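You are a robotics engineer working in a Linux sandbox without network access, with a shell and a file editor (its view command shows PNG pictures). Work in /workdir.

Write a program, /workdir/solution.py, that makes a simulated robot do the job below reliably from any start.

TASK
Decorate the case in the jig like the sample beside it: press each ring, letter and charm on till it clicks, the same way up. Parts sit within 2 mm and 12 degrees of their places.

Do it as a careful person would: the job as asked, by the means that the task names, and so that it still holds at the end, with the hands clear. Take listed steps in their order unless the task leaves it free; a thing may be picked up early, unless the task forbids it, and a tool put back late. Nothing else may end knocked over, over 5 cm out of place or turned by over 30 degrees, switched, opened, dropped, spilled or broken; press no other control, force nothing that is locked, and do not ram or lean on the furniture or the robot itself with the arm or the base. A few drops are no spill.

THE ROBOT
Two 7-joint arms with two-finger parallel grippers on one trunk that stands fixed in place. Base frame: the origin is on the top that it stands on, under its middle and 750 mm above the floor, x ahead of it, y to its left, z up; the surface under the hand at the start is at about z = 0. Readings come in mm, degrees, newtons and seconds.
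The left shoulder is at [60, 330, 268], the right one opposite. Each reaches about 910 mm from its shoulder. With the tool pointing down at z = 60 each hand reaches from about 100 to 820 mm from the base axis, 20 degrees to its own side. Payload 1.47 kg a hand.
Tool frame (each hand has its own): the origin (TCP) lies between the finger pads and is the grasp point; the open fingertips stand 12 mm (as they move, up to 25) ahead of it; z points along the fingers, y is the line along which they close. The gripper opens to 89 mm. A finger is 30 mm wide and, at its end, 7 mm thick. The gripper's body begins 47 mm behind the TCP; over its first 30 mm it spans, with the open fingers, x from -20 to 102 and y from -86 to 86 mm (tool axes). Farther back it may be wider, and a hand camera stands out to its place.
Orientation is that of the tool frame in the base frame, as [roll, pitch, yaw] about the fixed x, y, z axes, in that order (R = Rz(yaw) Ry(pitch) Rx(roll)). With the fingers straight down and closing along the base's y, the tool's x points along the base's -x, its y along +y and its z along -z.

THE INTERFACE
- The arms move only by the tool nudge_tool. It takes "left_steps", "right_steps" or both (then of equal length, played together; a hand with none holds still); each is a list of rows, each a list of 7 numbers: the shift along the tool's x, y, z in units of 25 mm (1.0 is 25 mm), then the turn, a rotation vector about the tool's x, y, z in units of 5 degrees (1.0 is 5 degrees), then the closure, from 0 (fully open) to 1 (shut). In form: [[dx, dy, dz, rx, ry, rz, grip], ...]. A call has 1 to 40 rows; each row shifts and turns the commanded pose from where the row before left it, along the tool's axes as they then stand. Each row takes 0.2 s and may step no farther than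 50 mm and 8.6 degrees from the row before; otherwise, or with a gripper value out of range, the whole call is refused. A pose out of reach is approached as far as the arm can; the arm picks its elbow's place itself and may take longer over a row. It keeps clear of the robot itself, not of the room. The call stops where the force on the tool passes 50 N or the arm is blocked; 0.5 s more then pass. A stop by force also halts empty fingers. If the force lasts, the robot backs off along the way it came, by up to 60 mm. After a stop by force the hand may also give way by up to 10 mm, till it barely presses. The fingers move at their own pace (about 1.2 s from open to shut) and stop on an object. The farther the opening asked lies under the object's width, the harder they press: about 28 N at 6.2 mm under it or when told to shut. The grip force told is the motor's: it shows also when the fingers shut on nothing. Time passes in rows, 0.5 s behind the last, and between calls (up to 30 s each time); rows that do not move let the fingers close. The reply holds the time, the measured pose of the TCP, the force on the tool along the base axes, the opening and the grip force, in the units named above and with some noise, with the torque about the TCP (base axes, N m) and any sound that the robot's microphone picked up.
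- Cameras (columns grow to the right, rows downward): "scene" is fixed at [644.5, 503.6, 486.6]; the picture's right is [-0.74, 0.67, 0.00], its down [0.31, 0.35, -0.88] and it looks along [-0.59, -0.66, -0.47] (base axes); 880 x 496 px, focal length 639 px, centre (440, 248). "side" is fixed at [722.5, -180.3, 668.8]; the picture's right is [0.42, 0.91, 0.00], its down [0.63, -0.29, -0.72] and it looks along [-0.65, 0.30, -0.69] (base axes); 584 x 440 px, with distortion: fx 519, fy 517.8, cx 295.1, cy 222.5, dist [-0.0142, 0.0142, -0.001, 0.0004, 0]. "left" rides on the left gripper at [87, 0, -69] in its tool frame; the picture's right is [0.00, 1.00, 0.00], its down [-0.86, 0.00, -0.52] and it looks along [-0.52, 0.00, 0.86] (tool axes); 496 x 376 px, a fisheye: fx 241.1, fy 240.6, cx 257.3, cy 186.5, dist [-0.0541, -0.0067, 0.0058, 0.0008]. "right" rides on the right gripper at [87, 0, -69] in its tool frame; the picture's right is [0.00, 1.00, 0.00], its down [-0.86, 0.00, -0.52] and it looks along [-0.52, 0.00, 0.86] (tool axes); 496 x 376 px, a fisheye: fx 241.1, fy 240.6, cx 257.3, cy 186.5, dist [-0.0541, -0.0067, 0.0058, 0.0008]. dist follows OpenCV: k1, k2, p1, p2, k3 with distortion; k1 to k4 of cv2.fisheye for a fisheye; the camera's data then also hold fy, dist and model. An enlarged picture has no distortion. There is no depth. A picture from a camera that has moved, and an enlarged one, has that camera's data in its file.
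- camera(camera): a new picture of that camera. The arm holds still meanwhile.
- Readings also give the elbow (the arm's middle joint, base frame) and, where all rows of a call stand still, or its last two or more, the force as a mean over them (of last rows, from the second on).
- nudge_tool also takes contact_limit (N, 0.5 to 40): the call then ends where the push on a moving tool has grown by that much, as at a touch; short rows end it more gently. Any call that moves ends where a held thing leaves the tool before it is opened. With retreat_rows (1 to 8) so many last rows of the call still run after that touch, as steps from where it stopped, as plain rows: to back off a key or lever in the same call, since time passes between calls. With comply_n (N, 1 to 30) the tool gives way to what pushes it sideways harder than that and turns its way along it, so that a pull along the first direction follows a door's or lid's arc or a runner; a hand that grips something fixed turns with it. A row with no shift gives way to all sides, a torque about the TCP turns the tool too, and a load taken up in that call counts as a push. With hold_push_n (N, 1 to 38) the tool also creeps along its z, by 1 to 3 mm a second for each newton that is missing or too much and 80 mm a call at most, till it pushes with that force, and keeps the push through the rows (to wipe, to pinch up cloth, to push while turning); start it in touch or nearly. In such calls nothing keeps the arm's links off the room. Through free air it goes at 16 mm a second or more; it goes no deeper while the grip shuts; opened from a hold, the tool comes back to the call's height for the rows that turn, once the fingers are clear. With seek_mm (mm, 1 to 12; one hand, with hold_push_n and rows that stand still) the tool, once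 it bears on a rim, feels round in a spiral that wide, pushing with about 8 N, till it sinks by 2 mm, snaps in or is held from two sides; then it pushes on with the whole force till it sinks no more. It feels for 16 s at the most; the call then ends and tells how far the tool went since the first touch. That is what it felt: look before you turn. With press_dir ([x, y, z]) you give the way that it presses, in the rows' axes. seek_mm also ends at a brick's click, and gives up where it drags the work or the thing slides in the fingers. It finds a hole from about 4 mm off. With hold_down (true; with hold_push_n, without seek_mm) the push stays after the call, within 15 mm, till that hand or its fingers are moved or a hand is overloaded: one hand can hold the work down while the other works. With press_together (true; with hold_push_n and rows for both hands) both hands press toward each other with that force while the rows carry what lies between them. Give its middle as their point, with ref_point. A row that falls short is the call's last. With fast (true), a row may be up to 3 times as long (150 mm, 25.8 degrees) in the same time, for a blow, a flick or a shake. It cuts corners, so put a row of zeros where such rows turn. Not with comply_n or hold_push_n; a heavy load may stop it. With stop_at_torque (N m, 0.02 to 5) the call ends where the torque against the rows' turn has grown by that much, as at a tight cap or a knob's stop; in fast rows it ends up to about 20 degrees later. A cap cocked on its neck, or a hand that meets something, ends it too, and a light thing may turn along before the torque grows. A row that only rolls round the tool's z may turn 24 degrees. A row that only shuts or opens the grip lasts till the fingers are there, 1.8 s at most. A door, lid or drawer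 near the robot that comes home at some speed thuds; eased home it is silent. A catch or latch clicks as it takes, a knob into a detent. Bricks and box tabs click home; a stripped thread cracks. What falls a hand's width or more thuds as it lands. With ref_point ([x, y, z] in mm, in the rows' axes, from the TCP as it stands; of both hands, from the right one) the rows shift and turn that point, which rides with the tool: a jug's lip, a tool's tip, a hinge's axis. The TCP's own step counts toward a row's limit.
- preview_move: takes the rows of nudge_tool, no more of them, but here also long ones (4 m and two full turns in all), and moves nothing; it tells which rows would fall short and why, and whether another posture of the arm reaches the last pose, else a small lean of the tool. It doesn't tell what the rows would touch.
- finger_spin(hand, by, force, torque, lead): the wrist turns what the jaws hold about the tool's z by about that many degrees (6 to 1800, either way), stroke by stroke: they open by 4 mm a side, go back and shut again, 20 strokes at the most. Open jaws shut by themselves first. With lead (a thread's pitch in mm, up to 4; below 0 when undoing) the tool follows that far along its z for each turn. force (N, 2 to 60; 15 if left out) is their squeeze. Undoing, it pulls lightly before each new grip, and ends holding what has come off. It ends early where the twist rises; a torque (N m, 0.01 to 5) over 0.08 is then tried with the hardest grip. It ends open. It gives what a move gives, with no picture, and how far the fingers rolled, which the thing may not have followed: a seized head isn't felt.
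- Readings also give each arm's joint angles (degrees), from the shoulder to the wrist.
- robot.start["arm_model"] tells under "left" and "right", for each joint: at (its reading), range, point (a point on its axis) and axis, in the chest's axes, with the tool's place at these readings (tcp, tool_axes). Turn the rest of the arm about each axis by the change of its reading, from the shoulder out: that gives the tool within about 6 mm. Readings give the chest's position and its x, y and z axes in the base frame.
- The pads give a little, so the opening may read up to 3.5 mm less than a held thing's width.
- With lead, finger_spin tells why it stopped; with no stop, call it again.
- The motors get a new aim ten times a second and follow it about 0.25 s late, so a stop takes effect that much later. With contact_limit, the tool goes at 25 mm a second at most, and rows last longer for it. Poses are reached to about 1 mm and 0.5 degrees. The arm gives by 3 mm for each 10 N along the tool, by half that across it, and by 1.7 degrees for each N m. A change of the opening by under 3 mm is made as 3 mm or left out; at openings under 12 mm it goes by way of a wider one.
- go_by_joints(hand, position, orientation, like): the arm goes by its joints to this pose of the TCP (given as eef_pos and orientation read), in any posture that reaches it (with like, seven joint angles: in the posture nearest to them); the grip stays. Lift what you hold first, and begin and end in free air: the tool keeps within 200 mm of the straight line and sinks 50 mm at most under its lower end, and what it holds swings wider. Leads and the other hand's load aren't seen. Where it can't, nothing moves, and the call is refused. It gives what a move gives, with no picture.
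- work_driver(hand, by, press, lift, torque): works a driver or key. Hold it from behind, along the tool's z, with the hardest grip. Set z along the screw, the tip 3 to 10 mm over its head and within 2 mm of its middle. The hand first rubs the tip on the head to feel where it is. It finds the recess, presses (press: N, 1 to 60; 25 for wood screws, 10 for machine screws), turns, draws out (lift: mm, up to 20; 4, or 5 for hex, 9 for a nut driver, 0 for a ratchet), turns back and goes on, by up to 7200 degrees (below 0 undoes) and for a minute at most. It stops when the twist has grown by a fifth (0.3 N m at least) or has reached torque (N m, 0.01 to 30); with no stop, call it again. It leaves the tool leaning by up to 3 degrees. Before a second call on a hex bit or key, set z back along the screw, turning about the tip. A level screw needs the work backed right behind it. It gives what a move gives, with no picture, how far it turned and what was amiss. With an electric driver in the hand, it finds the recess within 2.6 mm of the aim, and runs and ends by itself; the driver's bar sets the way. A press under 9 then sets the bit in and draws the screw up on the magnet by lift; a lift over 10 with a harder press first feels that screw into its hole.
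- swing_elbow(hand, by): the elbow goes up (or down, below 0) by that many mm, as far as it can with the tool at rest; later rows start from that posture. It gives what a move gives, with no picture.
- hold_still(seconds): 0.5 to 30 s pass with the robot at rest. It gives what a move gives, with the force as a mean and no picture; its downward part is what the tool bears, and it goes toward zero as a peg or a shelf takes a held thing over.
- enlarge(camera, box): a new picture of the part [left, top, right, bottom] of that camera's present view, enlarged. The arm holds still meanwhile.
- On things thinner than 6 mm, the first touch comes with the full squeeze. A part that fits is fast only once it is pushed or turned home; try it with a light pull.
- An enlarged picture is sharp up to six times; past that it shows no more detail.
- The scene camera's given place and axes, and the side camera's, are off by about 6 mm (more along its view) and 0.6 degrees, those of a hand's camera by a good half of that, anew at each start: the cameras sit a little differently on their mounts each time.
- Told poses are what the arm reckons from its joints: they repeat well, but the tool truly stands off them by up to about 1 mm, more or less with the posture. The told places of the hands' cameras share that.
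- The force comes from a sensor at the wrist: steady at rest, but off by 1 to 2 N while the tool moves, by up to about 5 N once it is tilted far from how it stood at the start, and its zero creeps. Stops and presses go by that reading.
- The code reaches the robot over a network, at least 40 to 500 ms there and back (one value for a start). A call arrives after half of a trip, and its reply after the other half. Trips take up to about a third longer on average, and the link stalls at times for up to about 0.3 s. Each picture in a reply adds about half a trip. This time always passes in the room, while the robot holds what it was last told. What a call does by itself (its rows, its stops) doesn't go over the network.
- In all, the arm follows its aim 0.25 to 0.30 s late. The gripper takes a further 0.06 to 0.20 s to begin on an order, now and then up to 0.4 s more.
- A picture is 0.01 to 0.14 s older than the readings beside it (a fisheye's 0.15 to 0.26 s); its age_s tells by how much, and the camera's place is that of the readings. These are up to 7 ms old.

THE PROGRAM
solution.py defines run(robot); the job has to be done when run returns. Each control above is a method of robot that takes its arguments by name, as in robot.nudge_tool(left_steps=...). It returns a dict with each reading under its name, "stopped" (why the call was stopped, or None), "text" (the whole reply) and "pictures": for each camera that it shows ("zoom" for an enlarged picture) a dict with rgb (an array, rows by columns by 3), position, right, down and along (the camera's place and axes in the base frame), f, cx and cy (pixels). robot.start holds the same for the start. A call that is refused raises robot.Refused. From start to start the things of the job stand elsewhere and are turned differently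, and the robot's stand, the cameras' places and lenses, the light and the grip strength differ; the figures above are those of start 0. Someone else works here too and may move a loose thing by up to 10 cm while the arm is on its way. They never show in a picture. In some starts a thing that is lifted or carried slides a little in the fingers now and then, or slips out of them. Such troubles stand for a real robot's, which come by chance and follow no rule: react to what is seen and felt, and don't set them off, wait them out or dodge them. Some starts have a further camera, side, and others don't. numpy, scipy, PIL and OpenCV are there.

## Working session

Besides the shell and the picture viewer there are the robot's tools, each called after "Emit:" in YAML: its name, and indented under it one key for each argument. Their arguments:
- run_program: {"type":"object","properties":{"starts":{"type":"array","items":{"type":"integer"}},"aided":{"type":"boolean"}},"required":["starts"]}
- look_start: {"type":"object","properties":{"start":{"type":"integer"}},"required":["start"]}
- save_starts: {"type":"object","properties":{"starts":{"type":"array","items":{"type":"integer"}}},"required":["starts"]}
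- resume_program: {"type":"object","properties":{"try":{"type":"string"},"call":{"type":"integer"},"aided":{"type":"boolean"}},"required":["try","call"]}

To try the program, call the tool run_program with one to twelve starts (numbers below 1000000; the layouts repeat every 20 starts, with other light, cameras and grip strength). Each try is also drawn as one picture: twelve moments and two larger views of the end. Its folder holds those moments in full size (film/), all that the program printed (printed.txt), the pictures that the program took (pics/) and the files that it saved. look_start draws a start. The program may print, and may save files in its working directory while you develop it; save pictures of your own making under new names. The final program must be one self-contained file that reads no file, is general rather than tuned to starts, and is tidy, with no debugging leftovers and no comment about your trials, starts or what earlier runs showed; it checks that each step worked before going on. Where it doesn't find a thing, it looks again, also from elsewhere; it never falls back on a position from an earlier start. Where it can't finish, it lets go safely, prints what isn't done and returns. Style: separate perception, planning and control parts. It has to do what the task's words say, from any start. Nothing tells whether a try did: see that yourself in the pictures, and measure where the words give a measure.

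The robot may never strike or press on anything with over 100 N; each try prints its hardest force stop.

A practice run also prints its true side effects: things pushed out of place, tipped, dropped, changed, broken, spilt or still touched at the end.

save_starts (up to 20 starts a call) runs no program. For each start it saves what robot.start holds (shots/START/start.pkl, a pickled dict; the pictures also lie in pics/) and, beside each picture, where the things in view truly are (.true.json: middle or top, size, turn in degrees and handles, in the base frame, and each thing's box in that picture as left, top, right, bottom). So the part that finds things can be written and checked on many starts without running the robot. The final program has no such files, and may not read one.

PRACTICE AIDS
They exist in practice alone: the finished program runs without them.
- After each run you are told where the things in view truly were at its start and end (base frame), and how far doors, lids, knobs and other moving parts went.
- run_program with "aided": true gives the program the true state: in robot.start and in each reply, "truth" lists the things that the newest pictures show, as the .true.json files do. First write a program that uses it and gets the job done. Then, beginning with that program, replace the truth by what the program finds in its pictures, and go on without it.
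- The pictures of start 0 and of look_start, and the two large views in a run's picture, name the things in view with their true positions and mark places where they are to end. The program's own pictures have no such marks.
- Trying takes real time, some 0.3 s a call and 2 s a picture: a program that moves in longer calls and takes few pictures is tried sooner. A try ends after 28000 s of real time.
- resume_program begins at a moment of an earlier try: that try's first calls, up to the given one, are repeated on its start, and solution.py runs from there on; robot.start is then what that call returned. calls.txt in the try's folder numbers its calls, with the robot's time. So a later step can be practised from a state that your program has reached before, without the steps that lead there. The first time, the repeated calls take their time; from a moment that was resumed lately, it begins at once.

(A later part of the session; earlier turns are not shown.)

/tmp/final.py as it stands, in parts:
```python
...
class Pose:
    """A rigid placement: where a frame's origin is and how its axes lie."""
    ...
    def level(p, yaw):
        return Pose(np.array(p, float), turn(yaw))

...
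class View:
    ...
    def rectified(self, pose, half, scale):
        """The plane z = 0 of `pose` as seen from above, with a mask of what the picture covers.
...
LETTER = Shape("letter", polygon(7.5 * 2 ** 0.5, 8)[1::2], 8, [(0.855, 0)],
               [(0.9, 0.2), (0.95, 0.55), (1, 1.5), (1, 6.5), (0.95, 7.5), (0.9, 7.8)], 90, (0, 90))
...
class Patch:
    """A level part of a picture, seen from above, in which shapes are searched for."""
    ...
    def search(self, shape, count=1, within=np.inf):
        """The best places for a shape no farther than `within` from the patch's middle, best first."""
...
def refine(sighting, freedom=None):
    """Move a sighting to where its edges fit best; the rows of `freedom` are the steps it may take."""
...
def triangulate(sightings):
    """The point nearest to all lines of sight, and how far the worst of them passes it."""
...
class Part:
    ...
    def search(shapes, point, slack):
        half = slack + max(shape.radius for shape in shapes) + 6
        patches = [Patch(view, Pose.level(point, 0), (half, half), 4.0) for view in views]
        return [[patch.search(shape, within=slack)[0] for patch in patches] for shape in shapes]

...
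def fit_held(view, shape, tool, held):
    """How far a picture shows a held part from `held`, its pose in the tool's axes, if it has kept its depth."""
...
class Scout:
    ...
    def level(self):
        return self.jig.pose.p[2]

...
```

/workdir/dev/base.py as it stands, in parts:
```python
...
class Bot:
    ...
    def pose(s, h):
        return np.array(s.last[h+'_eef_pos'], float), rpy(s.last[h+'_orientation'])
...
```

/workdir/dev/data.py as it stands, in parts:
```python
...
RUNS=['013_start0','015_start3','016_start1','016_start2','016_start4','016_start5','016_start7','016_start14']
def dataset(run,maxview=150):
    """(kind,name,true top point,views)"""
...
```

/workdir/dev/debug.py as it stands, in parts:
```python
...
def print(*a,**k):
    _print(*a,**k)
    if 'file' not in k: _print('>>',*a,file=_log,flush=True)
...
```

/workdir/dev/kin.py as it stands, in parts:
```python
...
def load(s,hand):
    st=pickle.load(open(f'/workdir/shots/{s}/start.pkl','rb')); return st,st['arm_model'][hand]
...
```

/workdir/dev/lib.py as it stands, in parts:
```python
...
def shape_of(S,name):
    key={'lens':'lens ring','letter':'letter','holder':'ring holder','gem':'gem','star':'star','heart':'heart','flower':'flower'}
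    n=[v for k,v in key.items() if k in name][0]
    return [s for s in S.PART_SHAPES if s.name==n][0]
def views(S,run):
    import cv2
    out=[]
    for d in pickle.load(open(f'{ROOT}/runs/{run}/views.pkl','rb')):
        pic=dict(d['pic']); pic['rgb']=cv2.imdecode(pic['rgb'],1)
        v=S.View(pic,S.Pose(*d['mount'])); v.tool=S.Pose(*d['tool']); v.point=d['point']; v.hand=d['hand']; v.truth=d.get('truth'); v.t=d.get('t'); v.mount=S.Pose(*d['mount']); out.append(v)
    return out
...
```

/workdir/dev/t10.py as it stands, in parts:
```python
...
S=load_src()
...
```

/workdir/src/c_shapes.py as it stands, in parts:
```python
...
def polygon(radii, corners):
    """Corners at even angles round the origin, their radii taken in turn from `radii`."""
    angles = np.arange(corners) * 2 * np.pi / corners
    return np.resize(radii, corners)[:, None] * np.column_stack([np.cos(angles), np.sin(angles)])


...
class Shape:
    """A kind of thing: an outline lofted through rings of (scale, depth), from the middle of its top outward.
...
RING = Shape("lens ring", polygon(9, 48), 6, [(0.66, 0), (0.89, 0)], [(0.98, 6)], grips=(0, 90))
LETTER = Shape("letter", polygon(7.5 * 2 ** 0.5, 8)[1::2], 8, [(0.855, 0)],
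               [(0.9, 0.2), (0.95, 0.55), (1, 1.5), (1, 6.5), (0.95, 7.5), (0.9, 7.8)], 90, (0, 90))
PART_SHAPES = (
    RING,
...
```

```bash
cd /workdir && python3 - <<'EOF'
import re,glob,numpy as np
for f in sorted(glob.glob('runs/01[356]_*/log.txt')):
    L=open(f).read().splitlines(); held=[]; out=[]; nt=0; name=''
    for l in L:
        m=re.search(r'seen off \[(.*?)\]',l)
        if m:
            held.append(np.array(m[1].split(),float))
            if len(held)==2: out.append(f"{name[:4]}{held[1][0]-held[0][0]:+.1f}/{held[1][1]-held[0][1]:+.1f}")
        if l.startswith('=='): held=[]; name=l[7:]
        if l.startswith('    touch') and out: out[-1]+='.'
    print(f[5:17],' '.join(out))
EOF
grep -A14 "== the lens ring" runs/016_start7/log.txt | cut -c1-220 | head -50
```

```text
013_start0/l 
015_start3/l lett-0.5/+0.0.. ring+0.2/+0.1.. flow-0.2/+0.1.. lett-0.4/-0.1.. lett+0.5/-0.0.. lett-0.0/+0.0.. lett-0.4/-0.1.. lett-0.3/+0.3.. lett+0.3/+0.1.. hear+0.4/-0.0.. lens+0.1/+0.1.. lens-0.1/+0.2.. lens-0.4/+0.1.. star-0.2/+0.2..... gem -0.2/-0.2..
016_start1/l lett+0.0/+0.5... ring+0.2/-0.1.. flow+0.5/-0.4.. lett+0.0/-0.0.. lett-0.5/+0.3.. lett+0.1/-0.0.. lett-0.3/-0.1.. lett+0.4/+0.2.. lett+0.0/+0.1.. hear+0.2/-0.2.. lens-0.3/-0.3.. lens+0.2/-0.3.. lens-0.4/+0.3.. star+0.1/-0.1.. gem +0.9/-0.1..
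016_start14/ lett+0.2/+0.4.. ring-0.2/-0.4.. flow-0.2/+0.2.. lett-0.0/-0.1.. lett+0.0/-0.2.. lett+0.0/-0.3.. lett+0.3/-0.2.. lett-0.7/+0.6.. hear+0.0/-0.1.. lens+0.2/-0.0.. lens-0.2/-0.1.. lens+0.3/-0.2.. star+0.2/+0.0..
016_start2/l lett-1.2/+0.4.. ring+0.3/+0.0.. flow+0.2/+0.1.. lett-0.4/+0.1.. lett+0.3/+0.0.. lett+0.7/+0.3.. lett+0.1/+0.0.. lett-0.5/+0.3.. lett-0.2/+0.2.. hear-0.4/+0.0.. lens+0.3/+0.2.. lens+0.4/+0.5.. lens-0.0/+0.2.. star+0.1/-0.1.. gem +0.3/-0.3..
016_start4/l lett-0.1/-0.3.. ring+0.4/+0.1.. flow-0.1/-0.2.. lett+0.9/-0.7.. lett-0.0/+0.1.. lett-0.0/-0.2.. lett-0.6/-0.9.. lett-0.3/+0.6.. lett+0.3/-0.8.. lens+0.0/-0.0.. lens-0.3/-0.1.. lens+0.2/-0.1.. gem +0.5/+0.2..
016_start5/l lett+0.1/-0.0.. ring-0.2/+0.0.. flow+0.2/+0.1.. lett+0.2/+0.1.. lett+0.1/-0.3.. lett-0.2/-0.3.. lett-0.1/-0.1.. lett-0.3/+0.4.... lett-0.1/-0.3.. hear-0.1/-0.1.. lens+0.1/-0.1.. lens-0.5/-0.2.. lens+0.0/-0.0.. star+0.5/+0.2.. gem +0.7/-0.3..
016_start7/l lett-0.0/-0.3.. ring+0.0/+0.3............... flow-0.1/-0.1.. lett-0.1/+0.2.. lett+0.1/-0.3.. lett+0.2/+0.3.. lett-0.1/-0.0.. lett+0.1/+0.0.. gem +0.1/+0.1..... gem -0.0/+0.1.. gem -0.2/+0.2.. gem +0.4/-0.2.. lens-0.1/-0.1.. lens+0.2/+0.0.... lens+0.1/-0.3...............
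== the lens ring at (18, 26) mm from the case's middle likeness 0.99 t 1451
    stud [ 293.55 -117.7    30.9 ] view 318
    part [222.23 -56.29  32.53] (array([-0.67,  0.17, -0.07]), np.float64(0.0)) [('lens ring', [221.0, -55.0, 29.0], -90.0, 0)]
    held [-3.54  0.   20.85] seen off [ 0.21 -0.1 ] at [221.56 -55.88  32.55] [('lens ring', [221.0, -55.0, 29.0], -90.0, 0)] view 321
PICK the lens ring at (18, 26) mm from the case's middle left yaw 180 dir 90 off -3.5 part [221.56 -56.12  32.45] -0.2 view 321 t1471 F [1.2, -1.0, 1.0] w 17.6 
    held [-3.54  0.   20.85] seen off [ 0.07 -0.19] at [ 293.86 -120.88   54.45] [('lens ring', [294.0, -120.0, 51.0], -78.0, 0)] view 322
    touch 2.75 err [-0.08 -0.29] t1479 F [1.3, -0.8, 1.4] w 17.2 
    touch 1.55 err [0.41 0.11] t1483 F [1.5, -0.8, 0.4] w 17.2 
    press 16 [0.3 0.  0.3] t1485 F [1.0, 0.2, 3.0] w 17.2 
    press 24 [ 0.1 -0.1 -0.4] t1487 F [0.4, 0.5, 3.6] w 17.2 
    press 32 [ 0.1  0.3 -1.2] t1490 F [0.5, -0.2, 2.2] w 17.2 CLICK
== the lens ring at (39, 26) mm from the case's middle likeness 0.95 t 1493
    stud [ 315.45 -116.31   30.6 ] view 323
    part [272.42  -6.2   32.09] (array([-0.48,  1.34,  0.29]), np.float64(0.0)) [('lens ring', [271.0, -5.0, 29.0], -90.0, 0)]
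    held [-4.4   0.   19.81] seen off [0.79 0.27] at [271.1   -4.6   32.49] [('lens ring', [271.0, -5.0, 29.0], -90.0, 0)] view 326
PICK the lens ring at (39, 26) mm from the case's middle right yaw 180 dir 90 off -3.5 part [271.94  -4.86  32.38] -0.2 view 326 t1517 F [-0.6, -0.8, 0.7] w 17.6 CLICK
    held [-4.4   0.   19.81] seen off [1.04 0.3 ] at [ 315.94 -119.69   55.38] [('lens ring', [316.0, -120.0, 52.0], -90.0, 0)] view 327
    touch 2.89 err [ 0.26 -0.47] t1524 F [-0.4, -0.3, 1.0] w 17.6 
    touch 3.49 err [-0.15  0.03] t1528 F [-1.3, -0.6, 0.7] w 17.6 
    touch 2.69 err [ 0.25 -0.17] t1532 F [-0.5, -0.6, 0.6] w 17.2 
    touch 2.09 err [-0.75 -0.78] t1536 F [-2.6, -1.4, 0.7] w 17.2 
    press 16 [ 0.3  0.4 -0.8] t1538 F [-3.2, -1.6, 3.1] w 17.2 
    press 24 [ 0.2  0.4 -1.3] t1541 F [-3.3, -1.7, 3.6] w 17.2 
    press 24 [-0.2  0.2 -1.1] t1552 F [-1.5, -0.7, 3.4] w 0.0 CLICK
inspect left [ 200. -144.   31.] t 1577.1 view 336 ['gem[ 166.8 -148.4   11.9]', 'gem[ 268.2 -166.3   39.9]', 'None[ 167. -132.   31.]']
inspect right [320.  76.  31.] t 1603.0 view 346 ['None[381.  68.  31.]', 'None[365. 104.  31.]', 'None[364. 118.  31.]']
--
== the lens ring at (60, 26) mm from the case's middle likeness 0.99 t 1648
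    stud [ 336.7 -115.4   30.6] view 355
    part [ 322.34 -219.29   32.54] (array([-0.04,  0.19,  0.24]), np.float64(0.0)) [('lens ring', [321.0, -219.0, 29.0], -90.0, 0)]
    held [-3.43  0.   20.41] seen off [-0.2   0.33] at [ 322.4  -219.2    32.78] [('lens ring', [321.0, -219.0, 29.0], -90.0, 0)] view 358
PICK the lens ring at (60, 26) mm from the case's middle right yaw 180 dir 90 off -3.5 part [ 322.3  -219.1    32.78] -0.2 view 358 t1668 F [-0.2, -0.7, 0.5] w 17.6 CLICK
    held [-3.43  0.   20.41] seen off [-0.09 -0.01] at [ 336.5  -118.2    54.38] [('lens ring', [336.0, -118.0, 51.0], -90.0, 0)] view 359
    touch 2.69 err [-0.03  1.01] t1674 F [-0.4, 0.2, 1.4] w 17.6 
    touch 2.19 err [ 0.06 -0.09] t1678 F [-0.3, -0.6, 0.7] w 17.6 
    touch 2.59 err [-0.74 -0.19] t1682 F [-1.1, -0.5, 0.5] w 17.6 
    touch 3.89 err [-0.14 -1.  ] t1686 F [-1.9, -2.4, 0.7] w 17.6 
    touch 3.29 err [ 0.07 -0.09] t1690 F [-1.0, -0.4, 1.4] w 17.6 
    touch 2.59 err [ 0.36 -1.  ] t1694 F [-0.6, -1.5, 1.5] w 17.6 
    touch 2.19 err [0.36 0.21] t1698 F [-0.3, -0.5, 1.4] w 17.6 
    touch 2.19 err [0.56 0.02] t1702 F [-0.5, -0.2, 1.6] w 17.6 
    touch 2.39 err [ 0.16 -0.08] t1706 F [-0.3, -0.2, 0.9] w 17.6 
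```

```bash
cd /workdir && python3 - <<'EOF'
import re
p='src/c_shapes.py'; s=open(p).read()
old=s[s.index('LETTER = Shape'):s.index('PART_SHAPES')]
s=s.replace(old,'LETTER = Shape("letter", polygon(7.5 * 2 ** 0.5, 8)[1::2], 8, [(0.97, 0.8)], [(1, 1.5)], 90, (0, 90))\n')
open(p,'w').write(s)
EOF
cat > dev/t13.py <<'EOF'
from data import *
import pickle
out={}
for run in sys.argv[1:]:
    R=[]
    for kind,n,pt,vs in dataset(run,420):
        if kind=='pick': continue
        for k in range(0,len(vs)-1,2) if kind=='other' else [0]:
            p0=np.array(vs[0].point)
            half=9+13.5+6
            patches=[S.Patch(v,S.Pose.level(p0,0),(half,half),4.0) for v in vs[k:k+2]]
            row=[]
            for shape in S.PART_SHAPES:
                rough=[p.search(shape,within=9)[0] for p in patches]
                mid,miss=S.triangulate(rough); rq=np.mean([r.score for r in rough]); fine=None
                if miss<3 and abs(mid[2]-p0[2])<45 and rq>0.3:
                    h=shape.radius+8.5
                    fine=[S.refine(S.Patch(v,S.Pose.level(mid,0),(h,h),4.0).search(shape,within=2.5)[0]) for v in vs[k:k+2]]
                    faces=[f.view.rectified(S.Pose.level(f.pose.p,f.pose.yaw),(7,7),4.0)[0] for f in fine]
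                    row.append((shape.name,rq,np.mean([f.score for f in fine]),*S.triangulate(fine),faces,[f.pose.yaw for f in fine]))
                else: row.append((shape.name,rq,0,mid,miss,None,None))
            R.append((kind,n,pt,row))
    pickle.dump(R,open(f'/tmp/fits_{run}.pkl','wb'))
EOF
(python3 dev/t13.py 013_start0 015_start3 016_start1 016_start7 & python3 dev/t13.py 016_start2 016_start4 016_start5 016_start14; wait) 2>&1 | tail -5; ls /tmp/fits*
```

```text
Still running in the background as job /tmp/bash_jobs.1000/408d51dd2a18 (pid 4494).
```

```bash
cd /workdir && grep -A32 "== the ring holder" runs/016_start7/log.txt | cut -c1-150 | head -30; grep -A42 "== the lens ring at (60" runs/016_start7/log.txt | cut -c1-150 | sed -n 15,27p; grep -A14 "== the star" runs/015_start3/log.txt | cut -c1-150 | tail -9
```

```text
== the ring holder at (-67, 4) mm from the case's middle likeness 0.99 t 278
    stud [ 207.24 -138.85   30.9 ] view 84
    part [221.59  -5.61  34.32] (array([-0.5,  0. , -0.1]), np.float64(0.0)) [('finger ring holder', [221.0, -5.0, 30.0], -90.0, 0)]
    held [-0.22  0.   17.98] seen off [0.17 0.13] at [221.08  -6.3   34.42] [('finger ring holder', [221.0, -6.0, 30.0], -90.0, 1)] view 87
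PICK the ring holder at (-67, 4) mm from the case's middle left yaw 180 dir 90 off 0 part [221.09  -5.61  34.22] -0.2 view 87 t296 F [0.6, -0.1, 0.0] 
    held [-0.22  0.   17.98] seen off [0.2 0.4] at [ 206.78 -136.2    57.12] [('finger ring holder', [207.0, -136.0, 53.0], -90.0, 1)] view 88
    touch 1.62 err [-0.17 -1.15] t304 F [0.3, -1.3, 0.2] w 26.8 
    touch 1.62 err [-0.06 -0.05] t308 F [0.2, -0.4, 0.9] w 26.8 
    touch 1.92 err [-0.86  0.05] t312 F [-0.1, -0.1, 0.7] w 26.8 
    touch 1.42 err [-0.16 -0.46] t316 F [-0.2, -0.3, 1.4] w 26.8 
    touch 1.32 err [ 0.04 -0.56] t320 F [0.1, -0.3, 1.0] w 26.8 
    touch 1.62 err [ 0.44 -0.15] t324 F [0.3, -0.4, 0.9] w 26.8 
    touch 1.82 err [0.14 0.86] t328 F [0.4, 0.1, 0.6] w 26.8 
    touch 1.92 err [-0.36  0.86] t332 F [0.2, 0.0, 0.8] w 26.8 
    touch 2.32 err [-1.86  0.05] t336 F [-2.2, 0.0, 0.8] w 26.8 
    touch 1.82 err [-0.37 -1.05] t340 F [0.5, -1.6, 0.9] w 26.8 
    touch 2.02 err [-1.33  0.25] t344 F [-1.9, -1.0, 0.9] w 26.8 
    touch 2.12 err [-0.76 -1.08] t348 F [-1.8, -1.5, 0.8] w 26.8 
    touch 1.32 err [ 0.14 -1.05] t352 F [0.5, -0.7, 1.7] w 26.8 
    touch 2.42 err [ 0.14 -0.98] t357 F [2.4, -2.6, 0.6] w 26.8 
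    touch 1.62 err [ 0.13 -1.05] t361 F [0.2, -1.8, 0.4] w 26.8 
    press 16 [ 0.1  0.1 -0.1] t363 F [0.9, -0.1, 2.2] w 26.8 
    press 24 [-0.7 -0.4 -1.3] t366 F [-0.8, -2.2, 1.7] w 26.8 CLICK
== the flower at (-67, -22) mm from the case's middle likeness 0.99 t 369
    stud [ 207.44 -164.99   30.9 ] view 89
    part [ 271.21 -219.63   33.35] (array([-0.08,  0.36,  0.24]), np.float64(-0.1)) [('flower charm', [271.0, -219.0, 30.0], -90.0, 0)]
    held [-7.26  0.   18.21] seen off [0.1  0.03] at [ 270.89 -219.28   33.79] [('flower charm', [271.0, -219.0, 30.0], -90.0, 0)] view 92
PICK the flower at (-67, -22) mm from the case's middle left yaw 60 dir 150 off 7 part [ 271.13 -219.27   33.59] -0.1 view 92 t387 F [0.6, -0.9, 0.5] 
    held [-7.26  0.   18.21] seen off [ 0.02 -0.06] at [ 210.09 -166.38   56.39] [('flower charm', [210.0, -166.0, 52.0], -90.0, 0)] view 93
    touch 2.19 err [ 0.58 -0.48] t394 F [0.1, 0.1, 0.8] w 16.7 
    touch 2.39 err [ 0.16 -0.08] t1706 F [-0.3, -0.2, 0.9] w 17.6 
    touch 3.39 err [-0.24  0.01] t1710 F [-0.6, -0.7, 1.2] w 17.6 
    touch 2.79 err [0.47 0.61] t1715 F [-0.5, 0.1, 0.9] w 17.6 
    touch 3.59 err [-0.22 -0.19] t1719 F [-0.6, -0.6, 1.2] w 17.6 
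    touch 3.99 err [0.17 0.41] t1723 F [0.0, 1.7, 0.6] w 17.6 
    touch 3.69 err [0.26 0.09] t1727 F [-0.5, -0.5, 1.1] w 17.6 
    touch 2.09 err [0.27 0.81] t1731 F [-0.5, 0.1, 0.6] w 17.6 
    press 16 [ 0.2 -0.1 -0.1] t1733 F [-0.3, 1.0, 2.1] w 17.6 
    press 24 [-0.2  0.3 -0.8] t1735 F [-0.3, 1.6, 2.8] w 17.6 CLICK
inspect left [ 200. -249.   31.] t 1762.7 view 365 ['heart[ 171.  -267.7   32.8]', 'star[ 171.3 -219.6   32.4]']
== the star at (58, -14) mm from the case's middle likeness 0.99 t 1763
>> Setback with the star at (58, -14) mm from the case's middle: no arm reaches both it and its place
RECOVER [ 310.  -450.6  299.8] t1742 F [-0.4, -0.6, 0.4] w 21.1 CLICK view 365
      align [ 0.17 -0.51] -> [-0.63  0.29] 3.1s
   ! left t842 F [0.0, -0.2, 0.3] w 19.6  [ 334.  -152.8   59.1] stopped in row 7 (left hand): the force on the tool changed by as much as was asked; 
    touch 1.75 err [-0.03 -0.41] t842 F [0.0, -0.2, 0.3] w 19.6 
      align [ 0.61 -0.94] -> [-0.39 -0.74] 3.1s
    touch -inf err [-0.09 -0.64] t849 F [-1.0, 1.0, 3.7] w 19.6 
      align [ 0.11 -0.94] -> [0.81 0.06] 3.1s
   ! left t856 F [-0.3, -0.2, 0.0] w 19.6  [ 335.4 -155.1   59.2] stopped in row 5 (left hand): the force on the tool changed by as much as was asked;
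    touch 1.85 err [ 0.81 -0.14] t856 F [-0.3, -0.2, 0.0] w 19.6 
      align [ 1.71 -1.45] -> [0.11 0.35] 3.0s
```

```bash
cd /workdir && cat > dev/t14.py <<'EOF'
from data import *
import pickle,glob
true={}; false={}; L={}
def chroma(f):
    c=f[10:-10,10:-10].astype(float); return (c-c.mean(axis=2,keepdims=True))
for run in RUNS:
    R=pickle.load(open(f'/tmp/fits_{run}.pkl','rb'))
    for kind,n,pt,row in R:
        best=max(row,key=lambda r:r[2])
        if kind=='other' or best[2]<0.3 or abs(best[3][2]-pt[2])>8:
            if best[2]>0.45: print('other',run,n,best[0],'%.2f'%best[2],best[3].round(),'miss %.2f'%best[4],[chroma(f).mean(axis=(0,1)).round() for f in best[5]])
            continue
        t=[r for r in row if r[0]==shape_of(S,n).name][0]
        second=max(r[2] for r in row if r is not t); rank=sorted(row,key=lambda r:-r[1]).index(t)
        true.setdefault((t[0],kind),[]).append((t[2],t[2]-second,rank,t[4]))
        if t[2]<second+0.05: print('CLOSE',run,kind,n,t[2],best[0],best[2])
for k,v in sorted(true.items()):
    v=np.array(v); print(k,len(v),'q min %.2f'%v[:,0].min(),'margin min %.2f'%v[:,1].min(),'rank max',v[:,2].max(),'miss max %.2f'%v[:,3].max())
EOF
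python3 dev/t14.py
```

```text
CLOSE 015_start3 loose letterA 0.25422125796322337 heart 0.37446018813142445
other 016_start4 none letter 0.56 [ 468. -391.   57.] miss 0.25 [array([  2.,   8., -11.]), array([  2.,  10., -12.])]
other 016_start4 none letter 0.47 [ 468. -406.   39.] miss 0.25 [array([  2.,   8., -10.]), array([  2.,   8., -10.])]
other 016_start4 none heart 0.50 [ 469. -399.   26.] miss 0.03 [array([ 3.,  6., -8.]), array([ 2.,  6., -8.])]
other 016_start4 none letter 0.62 [ 468. -387.   21.] miss 0.05 [array([  2.,  10., -12.]), array([  2.,  11., -13.])]
other 016_start4 none heart 0.47 [ 467. -410.   37.] miss 2.07 [array([  3.,   8., -11.]), array([  2.,   9., -11.])]
other 016_start4 none ring holder 0.64 [ 494. -212.   64.] miss 0.06 [array([ 4.,  0., -4.]), array([ 4.,  0., -4.])]
other 016_start4 none letter 0.51 [ 447. -177.   28.] miss 0.04 [array([ 3., -6.,  3.]), array([ 4., -5.,  2.])]
other 016_start4 none ring holder 0.89 [ 207. -139.   39.] miss 0.07 [array([-1.,  0.,  1.]), array([-1.,  1.,  0.])]
other 016_start4 none lens ring 0.59 [ 165. -147.    7.] miss 0.00 [array([-3., -0.,  3.]), array([-3., -0.,  3.])]
other 016_start4 none heart 0.50 [ 167. -125.    7.] miss 0.02 [array([-3., -0.,  3.]), array([-3.,  0.,  3.])]
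other 016_start4 none letter 0.60 [ 491. -145.   64.] miss 0.12 [array([-22.,   6.,  15.]), array([-23.,   7.,  16.])]
other 016_start4 none letter 0.47 [ 447. -183.   30.] miss 0.17 [array([ 4., -4.,  1.]), array([ 4., -5.,  1.])]
other 016_start4 none letter 0.52 [388.  60.   2.] miss 0.03 [array([-0.,  2., -2.]), array([ 1.,  3., -4.])]
other 016_start4 none letter 0.45 [399.  91.  41.] miss 0.13 [array([ 43.,  40., -83.]), array([ 39.,  33., -72.])]
other 016_start4 none gem 0.56 [ 165. -148.   13.] miss 0.04 [array([-3., -0.,  3.]), array([-2., -0.,  3.])]
other 016_start4 none letter 0.57 [ 468. -391.   57.] miss 0.24 [array([  2.,   8., -11.]), array([  2.,  10., -12.])]
other 016_start4 none heart 0.45 [ 467. -410.   37.] miss 1.97 [array([  2.,   8., -10.]), array([  2.,   8., -10.])]
other 016_start4 none heart 0.49 [ 469. -399.   25.] miss 0.18 [array([ 3.,  6., -9.]), array([ 2.,  6., -8.])]
other 016_start4 none heart 0.45 [ 467. -410.   36.] miss 2.00 [array([ 2.,  7., -9.]), array([  2.,   9., -11.])]
other 016_start4 none letter 0.62 [ 467. -387.   20.] miss 0.13 [array([  2.,  11., -13.]), array([  2.,  10., -12.])]
CLOSE 016_start4 loose letterO 0 lens ring 0.3173781124635332
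other 016_start4 none letter 0.57 [ 468. -391.   57.] miss 0.00 [array([  2.,   7., -10.]), array([  2.,  10., -12.])]
other 016_start4 none letter 0.47 [ 468. -406.   38.] miss 0.03 [array([  2.,   7., -10.]), array([  2.,   8., -10.])]
CLOSE 016_start4 loose letterO 0 lens ring 0.32790370483953934
other 016_start4 none heart 0.49 [ 469. -399.   26.] miss 0.22 [array([ 2.,  6., -8.]), array([ 2.,  6., -8.])]
other 016_start4 none letter 0.61 [ 468. -387.   20.] miss 0.25 [array([  3.,  12., -14.]), array([  2.,  11., -13.])]
other 016_start4 none heart 0.46 [ 467. -410.   36.] miss 1.93 [array([  2.,   8., -10.]), array([  2.,   8., -10.])]
CLOSE 016_start4 loose letterO 0 lens ring 0.3263789819701025
other 016_start4 none letter 0.47 [335. 510.  21.] miss 0.05 [array([-14.,  19.,  -4.]), array([-11.,  16.,  -5.])]
other 016_start4 none lens ring 0.50 [ 165. -147.    7.] miss 0.08 [array([-3., -0.,  3.]), array([-3.,  0.,  3.])]
other 016_start4 none gem 0.56 [ 165. -147.   11.] miss 0.07 [array([-3., -0.,  3.]), array([-3., -0.,  3.])]
other 016_start4 none letter 0.45 [ 165. -130.    8.] miss 0.30 [array([-3.,  0.,  2.]), array([-2.,  0.,  2.])]
other 016_start4 none lens ring 0.49 [ 165. -147.    7.] miss 0.18 [array([-3., -0.,  3.]), array([-3.,  0.,  3.])]
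other 016_start4 none gem 0.57 [ 165. -147.   10.] miss 0.01 [array([-3., -0.,  3.]), array([-3., -0.,  3.])]
other 016_start4 none lens ring 0.48 [ 165. -147.    7.] miss 0.12 [array([-3., -0.,  3.]), array([-3.,  0.,  3.])]
other 016_start7 none gem 0.87 [ 267. -166.   39.] miss 0.20 [array([ 88., -39., -49.]), array([ 90., -42., -48.])]
other 016_start7 none gem 0.86 [ 267. -166.   39.] miss 0.07 [array([ 91., -42., -49.]), array([ 40., -15., -26.])]
other 016_start7 none gem 0.87 [ 268. -166.   38.] miss 0.00 [array([ 83., -37., -46.]), array([ 86., -39., -46.])]
other 016_start7 none gem 0.85 [ 267. -166.   39.] miss 0.17 [array([ 85., -39., -46.]), array([ 44., -16., -28.])]
other 016_start7 none gem 0.87 [ 268. -166.   39.] miss 0.10 [array([ 84., -37., -47.]), array([ 87., -40., -47.])]
other 016_start7 none gem 0.87 [ 268. -166.   39.] miss 0.12 [array([ 86., -40., -47.]), array([ 43., -16., -27.])]
other 016_start7 none gem 0.86 [ 268. -167.   39.] miss 0.07 [array([ 76., -34., -42.]), array([ 83., -38., -45.])]
other 016_start7 none letter 0.58 [ 469. -392.   58.] miss 0.19 [array([ 1.,  7., -8.]), array([  0.,  10., -10.])]
other 016_start7 none letter 0.49 [ 469. -407.   38.] miss 0.16 [array([ 1.,  7., -8.]), array([ 1.,  8., -8.])]
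other 016_start7 none letter 0.48 [ 469. -407.   38.] miss 0.04 [array([ 1.,  8., -8.]), array([ 1.,  7., -7.])]
other 016_start7 none letter 0.60 [ 470. -388.   19.] miss 0.02 [array([  1.,  10., -11.]), array([  0.,  10., -10.])]
CLOSE 016_start7 loose letterO 0.23606243710036484 lens ring 0.3659908447962066
other 016_start7 none letter 0.57 [ 469. -392.   58.] miss 0.08 [array([ 1.,  8., -9.]), array([  0.,  10., -10.])]
other 016_start7 none letter 0.50 [ 469. -407.   39.] miss 0.05 [array([ 1.,  7., -8.]), array([ 1.,  7., -8.])]
other 016_start7 none ring holder 0.75 [ 496. -212.   66.] miss 0.05 [array([ 3.,  1., -3.]), array([ 3.,  0., -4.])]
other 016_start7 none lens ring 0.57 [ 166. -148.    7.] miss 0.22 [array([ 3.,  0., -3.]), array([ 3.,  0., -3.])]
other 016_start7 none heart 0.51 [ 168. -126.    8.] miss 0.29 [array([ 3.,  0., -3.]), array([ 3.,  0., -3.])]
other 016_start7 none letter 0.57 [ 499. -174.   64.] miss 0.08 [array([-26.,   9.,  17.]), array([-23.,   7.,  16.])]
other 016_start7 none letter 0.59 [ 493. -144.   64.] miss 0.09 [array([-27.,   9.,  18.]), array([-26.,   8.,  17.])]
other 016_start7 none letter 0.49 [ 451. -177.   47.] miss 0.16 [array([ 2., -4.,  2.]), array([ 2., -4.,  2.])]
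other 016_start7 none letter 0.51 [389.  59.   2.] miss 0.09 [array([ 11.,   3., -14.]), array([ 12.,   3., -15.])]
other 016_start7 none gem 0.56 [ 167. -148.   12.] miss 0.01 [array([ 4.,  0., -4.]), array([ 3.,  0., -4.])]
other 016_start7 none gem 0.82 [ 268. -166.   40.] miss 0.09 [array([ 78., -35., -43.]), array([ 79., -37., -41.])]
other 016_start7 none letter 0.46 [ 167. -131.    8.] miss 0.07 [array([ 4.,  0., -5.]), array([ 4.,  0., -5.])]
other 016_start7 none letter 0.58 [ 469. -392.   57.] miss 0.22 [array([ 1.,  7., -8.]), array([  0.,   9., -10.])]
other 016_start7 none letter 0.50 [ 469. -406.   38.] miss 0.24 [array([ 1.,  7., -8.]), array([ 0.,  7., -8.])]
CLOSE 016_start7 loose letterO 0.24080578979340153 lens ring 0.35528682211501
other 016_start7 none letter 0.58 [ 469. -392.   58.] miss 0.14 [array([ 1.,  8., -9.]), array([  0.,  10., -10.])]
other 016_start7 none letter 0.50 [ 469. -406.   39.] miss 0.11 [array([ 1.,  7., -8.]), array([ 0.,  7., -7.])]
other 016_start7 none letter 0.57 [ 469. -392.   58.] miss 0.18 [array([ 1.,  7., -8.]), array([  0.,  10., -11.])]
other 016_start7 none letter 0.50 [ 469. -406.   39.] miss 0.21 [array([ 1.,  8., -9.]), array([ 0.,  7., -8.])]
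other 016_start7 none gem 0.83 [ 268. -167.   38.] miss 0.07 [array([ 89., -41., -48.]), array([ 44., -18., -26.])]
other 016_start14 none gem 0.57 [215.   3.  10.] miss 0.12 [array([-4., -1.,  5.]), array([-3., -1.,  3.])]
other 016_start14 none ring holder 0.61 [545. -62.  65.] miss 0.06 [array([ 1., -0., -1.]), array([ 1.,  0., -1.])]
other 016_start14 none letter 0.50 [500. -27.  29.] miss 0.04 [array([-1., -5.,  5.]), array([-1., -5.,  6.])]
other 016_start14 none letter 0.49 [ 518. -255.   38.] miss 0.02 [array([-5.,  8., -4.]), array([-0.,  1., -1.])]
other 016_start14 none letter 0.60 [ 519. -237.   20.] miss 0.04 [array([-0.,  0.,  0.]), array([-0.,  0.,  0.])]
other 016_start14 none letter 0.63 [542.   5.  63.] miss 0.05 [array([-32.,  13.,  19.]), array([-24.,   8.,  16.])]
other 016_start14 none letter 0.48 [500. -27.  46.] miss 0.10 [array([-5., -3.,  8.]), array([-5., -3.,  8.])]
other 016_start14 none letter 0.62 [542.   5.  63.] miss 0.02 [array([-29.,  11.,  18.]), array([-22.,   8.,  15.])]
other 016_start14 none heart 0.46 [546. -20.  21.] miss 0.07 [array([-21.,   7.,  14.]), array([-18.,   5.,  13.])]
other 016_start14 none letter 0.64 [542.   5.  63.] miss 0.07 [array([-33.,  13.,  20.]), array([-22.,   8.,  14.])]
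other 016_start14 none ring holder 0.62 [544. -62.  66.] miss 0.59 [array([ 1., -0., -1.]), array([ 1.,  0., -1.])]
other 016_start14 none letter 0.52 [500. -27.  29.] miss 0.03 [array([-1., -5.,  6.]), array([-1., -5.,  6.])]
other 016_start14 none letter 0.46 [438. 209.   2.] miss 0.08 [array([-6.,  3.,  2.]), array([-6.,  4.,  2.])]
other 016_start14 none letter 0.58 [ 516. -241.   56.] miss 0.10 [array([-0.,  1., -0.]), array([ 0., -0.,  0.])]
other 016_start14 none letter 0.50 [ 518. -256.   37.] miss 0.11 [array([-1.,  1., -0.]), array([-1.,  3., -1.])]
other 016_start14 none gem 0.61 [ 350. -219.  -16.] miss 0.05 [array([122., -59., -63.]), array([115., -56., -60.])]
other 016_start14 none gem 0.57 [215.   3.  10.] miss 0.04 [array([-4., -1.,  5.]), array([-3., -1.,  4.])]
other 016_start14 none letter 0.45 [438. 209.   1.] miss 0.03 [array([-6.,  4.,  2.]), array([-5.,  3.,  2.])]
other 016_start14 none gem 0.58 [215.   3.  10.] miss 0.06 [array([-4., -1.,  5.]), array([-3., -1.,  3.])]
other 016_start14 none heart 0.46 [546. -20.  21.] miss 0.13 [array([-19.,   6.,  13.]), array([-18.,   5.,  13.])]
other 016_start14 none letter 0.50 [500. -27.  46.] miss 0.00 [array([-4., -3.,  7.]), array([-5., -4.,  9.])]
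other 016_start14 none letter 0.64 [542.   5.  63.] miss 0.03 [array([-33.,  13.,  20.]), array([-23.,   8.,  15.])]
other 016_start14 none ring holder 0.61 [544. -62.  66.] miss 0.55 [array([ 1., -0., -1.]), array([ 1.,  0., -1.])]
other 016_start14 none letter 0.51 [500. -27.  29.] miss 0.02 [array([-1., -5.,  6.]), array([-1., -5.,  6.])]
other 016_start14 none letter 0.58 [ 214. -203.    7.] miss 0.03 [array([-8.,  1.,  7.]), array([-9.,  1.,  8.])]
other 016_start14 none letter 0.49 [ 518. -256.   36.] miss 0.03 [array([-1.,  2., -1.]), array([-2.,  4., -2.])]
other 016_start14 none letter 0.61 [ 519. -237.   19.] miss 0.04 [array([-3.,  4., -2.]), array([-0., -0.,  0.])]
('flower', 'loose') 8 q min 0.77 margin min 0.48 rank max 0.0 miss max 0.25
('flower', 'sample') 8 q min 0.64 margin min 0.26 rank max 0.0 miss max 0.34
('gem', 'loose') 11 q min 0.76 margin min 0.33 rank max 0.0 miss max 0.21
('gem', 'sample') 8 q min 0.72 margin min 0.18 rank max 0.0 miss max 0.45
('heart', 'loose') 17 q min 0.89 margin min 0.43 rank max 0.0 miss max 0.29
('heart', 'sample') 8 q min 0.79 margin min 0.35 rank max 0.0 miss max 0.41
('lens ring', 'loose') 36 q min 0.94 margin min 0.25 rank max 0.0 miss max 0.30
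('lens ring', 'sample') 24 q min 0.87 margin min 0.11 rank max 0.0 miss max 0.42
('letter', 'loose') 73 q min 0.00 margin min -0.33 rank max 3.0 miss max 1.04
('letter', 'sample') 56 q min 0.65 margin min 0.20 rank max 0.0 miss max 0.79
('ring holder', 'loose') 8 q min 0.87 margin min 0.54 rank max 0.0 miss max 0.19
('ring holder', 'sample') 8 q min 0.74 margin min 0.39 rank max 0.0 miss max 0.45
('star', 'loose') 18 q min 0.79 margin min 0.49 rank max 0.0 miss max 0.42
('star', 'sample') 8 q min 0.74 margin min 0.36 rank max 0.0 miss max 0.42
```

```bash
cd /workdir && cat > dev/t15.py <<'EOF'
from data import *
import pickle,glob
def chroma(f):
    c=f[6:-6,6:-6].astype(float); return (c-c.mean(axis=2,keepdims=True))
def ncc(a,b,k=6):
    return cv2.matchTemplate(a.astype(np.float32),b[k:-k,k:-k].astype(np.float32),cv2.TM_CCOEFF_NORMED).max()
def cos(a,b): return a@b/np.linalg.norm(a)/np.linalg.norm(b)
same={};other={};hue={}
for run in RUNS:
    R=pickle.load(open(f'/tmp/fits_{run}.pkl','rb')); F=[]
    for kind,n,pt,row in R:
        r=row[1]
        if 'letter' in n and r[2]>0.55:
            i=np.argmax([np.linalg.norm(chroma(f)) for f in r[5]])
            f=np.ascontiguousarray(np.rot90(r[5][i],-round(r[6][i]/90)))
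            F.append((kind,n[6],f,r[2]))
    for k,n,f,q in F:
        if k!='sample': continue
        for k2,n2,f2,q2 in F:
            if k2=='sample': continue
            sc=[ncc(np.ascontiguousarray(np.rot90(f2,j)),f) for j in range(4)]
            h=cos(chroma(f).mean(axis=(0,1)),chroma(f2).mean(axis=(0,1)))
            (same.setdefault(n,[]) if n==n2 else other.setdefault(n+n2,[])).append([*sc,h,q2])
np.set_printoptions(precision=3)
for n,v in same.items():
    v=np.array(v); print(n,len(v),'min',v.min(0),'max',v.max(0),'margin min',(v[:,:1]-v[:,1:4]).min(0),'max',(v[:,:1]-v[:,1:4]).max(0))
for n,v in other.items():
    v=np.array(v); print(n,'%.2f'%v[:,:4].max(),'hue %.2f'%v[:,4].max(),end=' | ')
EOF
python3 dev/t15.py
```

```text
G 10 min [0.926 0.665 0.688 0.668 1.    0.875] max [0.995 0.714 0.746 0.715 1.    0.914] margin min [0.255 0.231 0.257] max [0.293 0.262 0.295]
D 42 min [0.871 0.54  0.677 0.542 0.994 0.837] max [0.997 0.604 0.76  0.606 1.    0.91 ] margin min [0.328 0.195 0.326] max [0.427 0.262 0.429]
A 8 min [0.9   0.434 0.253 0.419 0.982 0.756] max [0.995 0.455 0.325 0.456 1.    0.881] margin min [0.466 0.647 0.481] max [0.55  0.728 0.559]
O 36 min [0.97  0.959 0.961 0.968 0.995 0.901] max [0.996 0.997 0.996 0.998 1.    0.934] margin min [-0.015 -0.014 -0.015] max [0.018 0.017 0.017]
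Y 10 min [0.978 0.324 0.279 0.314 0.994 0.882] max [0.994 0.357 0.318 0.34  1.    0.915] margin min [0.622 0.665 0.641] max [0.668 0.712 0.681]
GD 0.66 hue -0.74 | GO 0.13 hue 0.71 | GY 0.22 hue 0.92 | GA 0.31 hue -0.27 | DG 0.66 hue -0.72 | DO 0.20 hue -0.90 | DY 0.10 hue -0.93 | DA 0.30 hue 0.15 | AG 0.32 hue -0.38 | AD 0.33 hue -0.01 | AO 0.10 hue 0.45 | AY 0.54 hue 0.14 | OG 0.16 hue 0.70 | OD 0.15 hue -0.94 | OY 0.07 hue 0.97 | OA 0.11 hue 0.51 | YG 0.26 hue 0.93 | YD 0.13 hue -0.95 | YO 0.07 hue 0.93 | YA 0.54 hue 0.14 | 
```

```bash
cd /workdir && cat > dev/t16.py <<'EOF'
from data import *
sq=S.LETTER.corners
FL=[(0.9, 0.2), (0.95, 0.55), (1, 1.5), (1, 6.5), (0.95, 7.5), (0.9, 7.8)]
variants={'new':S.LETTER,'old':S.Shape('letter',sq,8,[(0.855,0)],FL,90,(0,90)),'two':S.Shape('letter',sq,8,[(0.855,0),(0.97,0.8)],FL[2:],90,(0,90)),
 'bevel':S.Shape('letter',sq,8,[(0.97,0.8)],FL[2:],90,(0,90))}
res={k:[] for k in variants}
for run in RUNS[1:]:
    V=views(S,run); held=[]; name=''
    for l in open(f'runs/{run}/log.txt'):
        if l.startswith('=='): held=[]; name=l
        m=re.search(r'held \[(.*?)\] seen off .* view (\d+)',l)
        if m and 'letter' in name:
            held.append((np.array(m[1].split(),float),V[int(m[2])]))
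            if len(held)==2:
                for k,sh in variants.items():
                    o=[S.fit_held(v,sh,v.tool,S.Pose(p,S.TOOL_DOWN)) for p,v in held]
                    res[k].append([o[0][0],o[1][0],o[1][0]-o[0][0]])
for k,r in res.items():
    r=np.array(r); print(k,len(r),'mean',r.mean(0),'std',r.std(0),'max',np.abs(r).max(0))
EOF
python3 dev/t16.py
```

```text
new 47 mean [-0.03 -0.16 -0.13] std [0.4  1.43 1.5 ] max [1.21 5.45 5.85]
old 47 mean [ 0.21  0.17 -0.04] std [0.29 0.34 0.35] max [0.94 1.08 1.16]
two 47 mean [ 0.16  0.1  -0.06] std [0.3  0.33 0.33] max [0.9  0.88 0.99]
bevel 47 mean [ 0.05 -0.01 -0.06] std [0.28 0.32 0.3 ] max [0.8  0.95 0.73]
```

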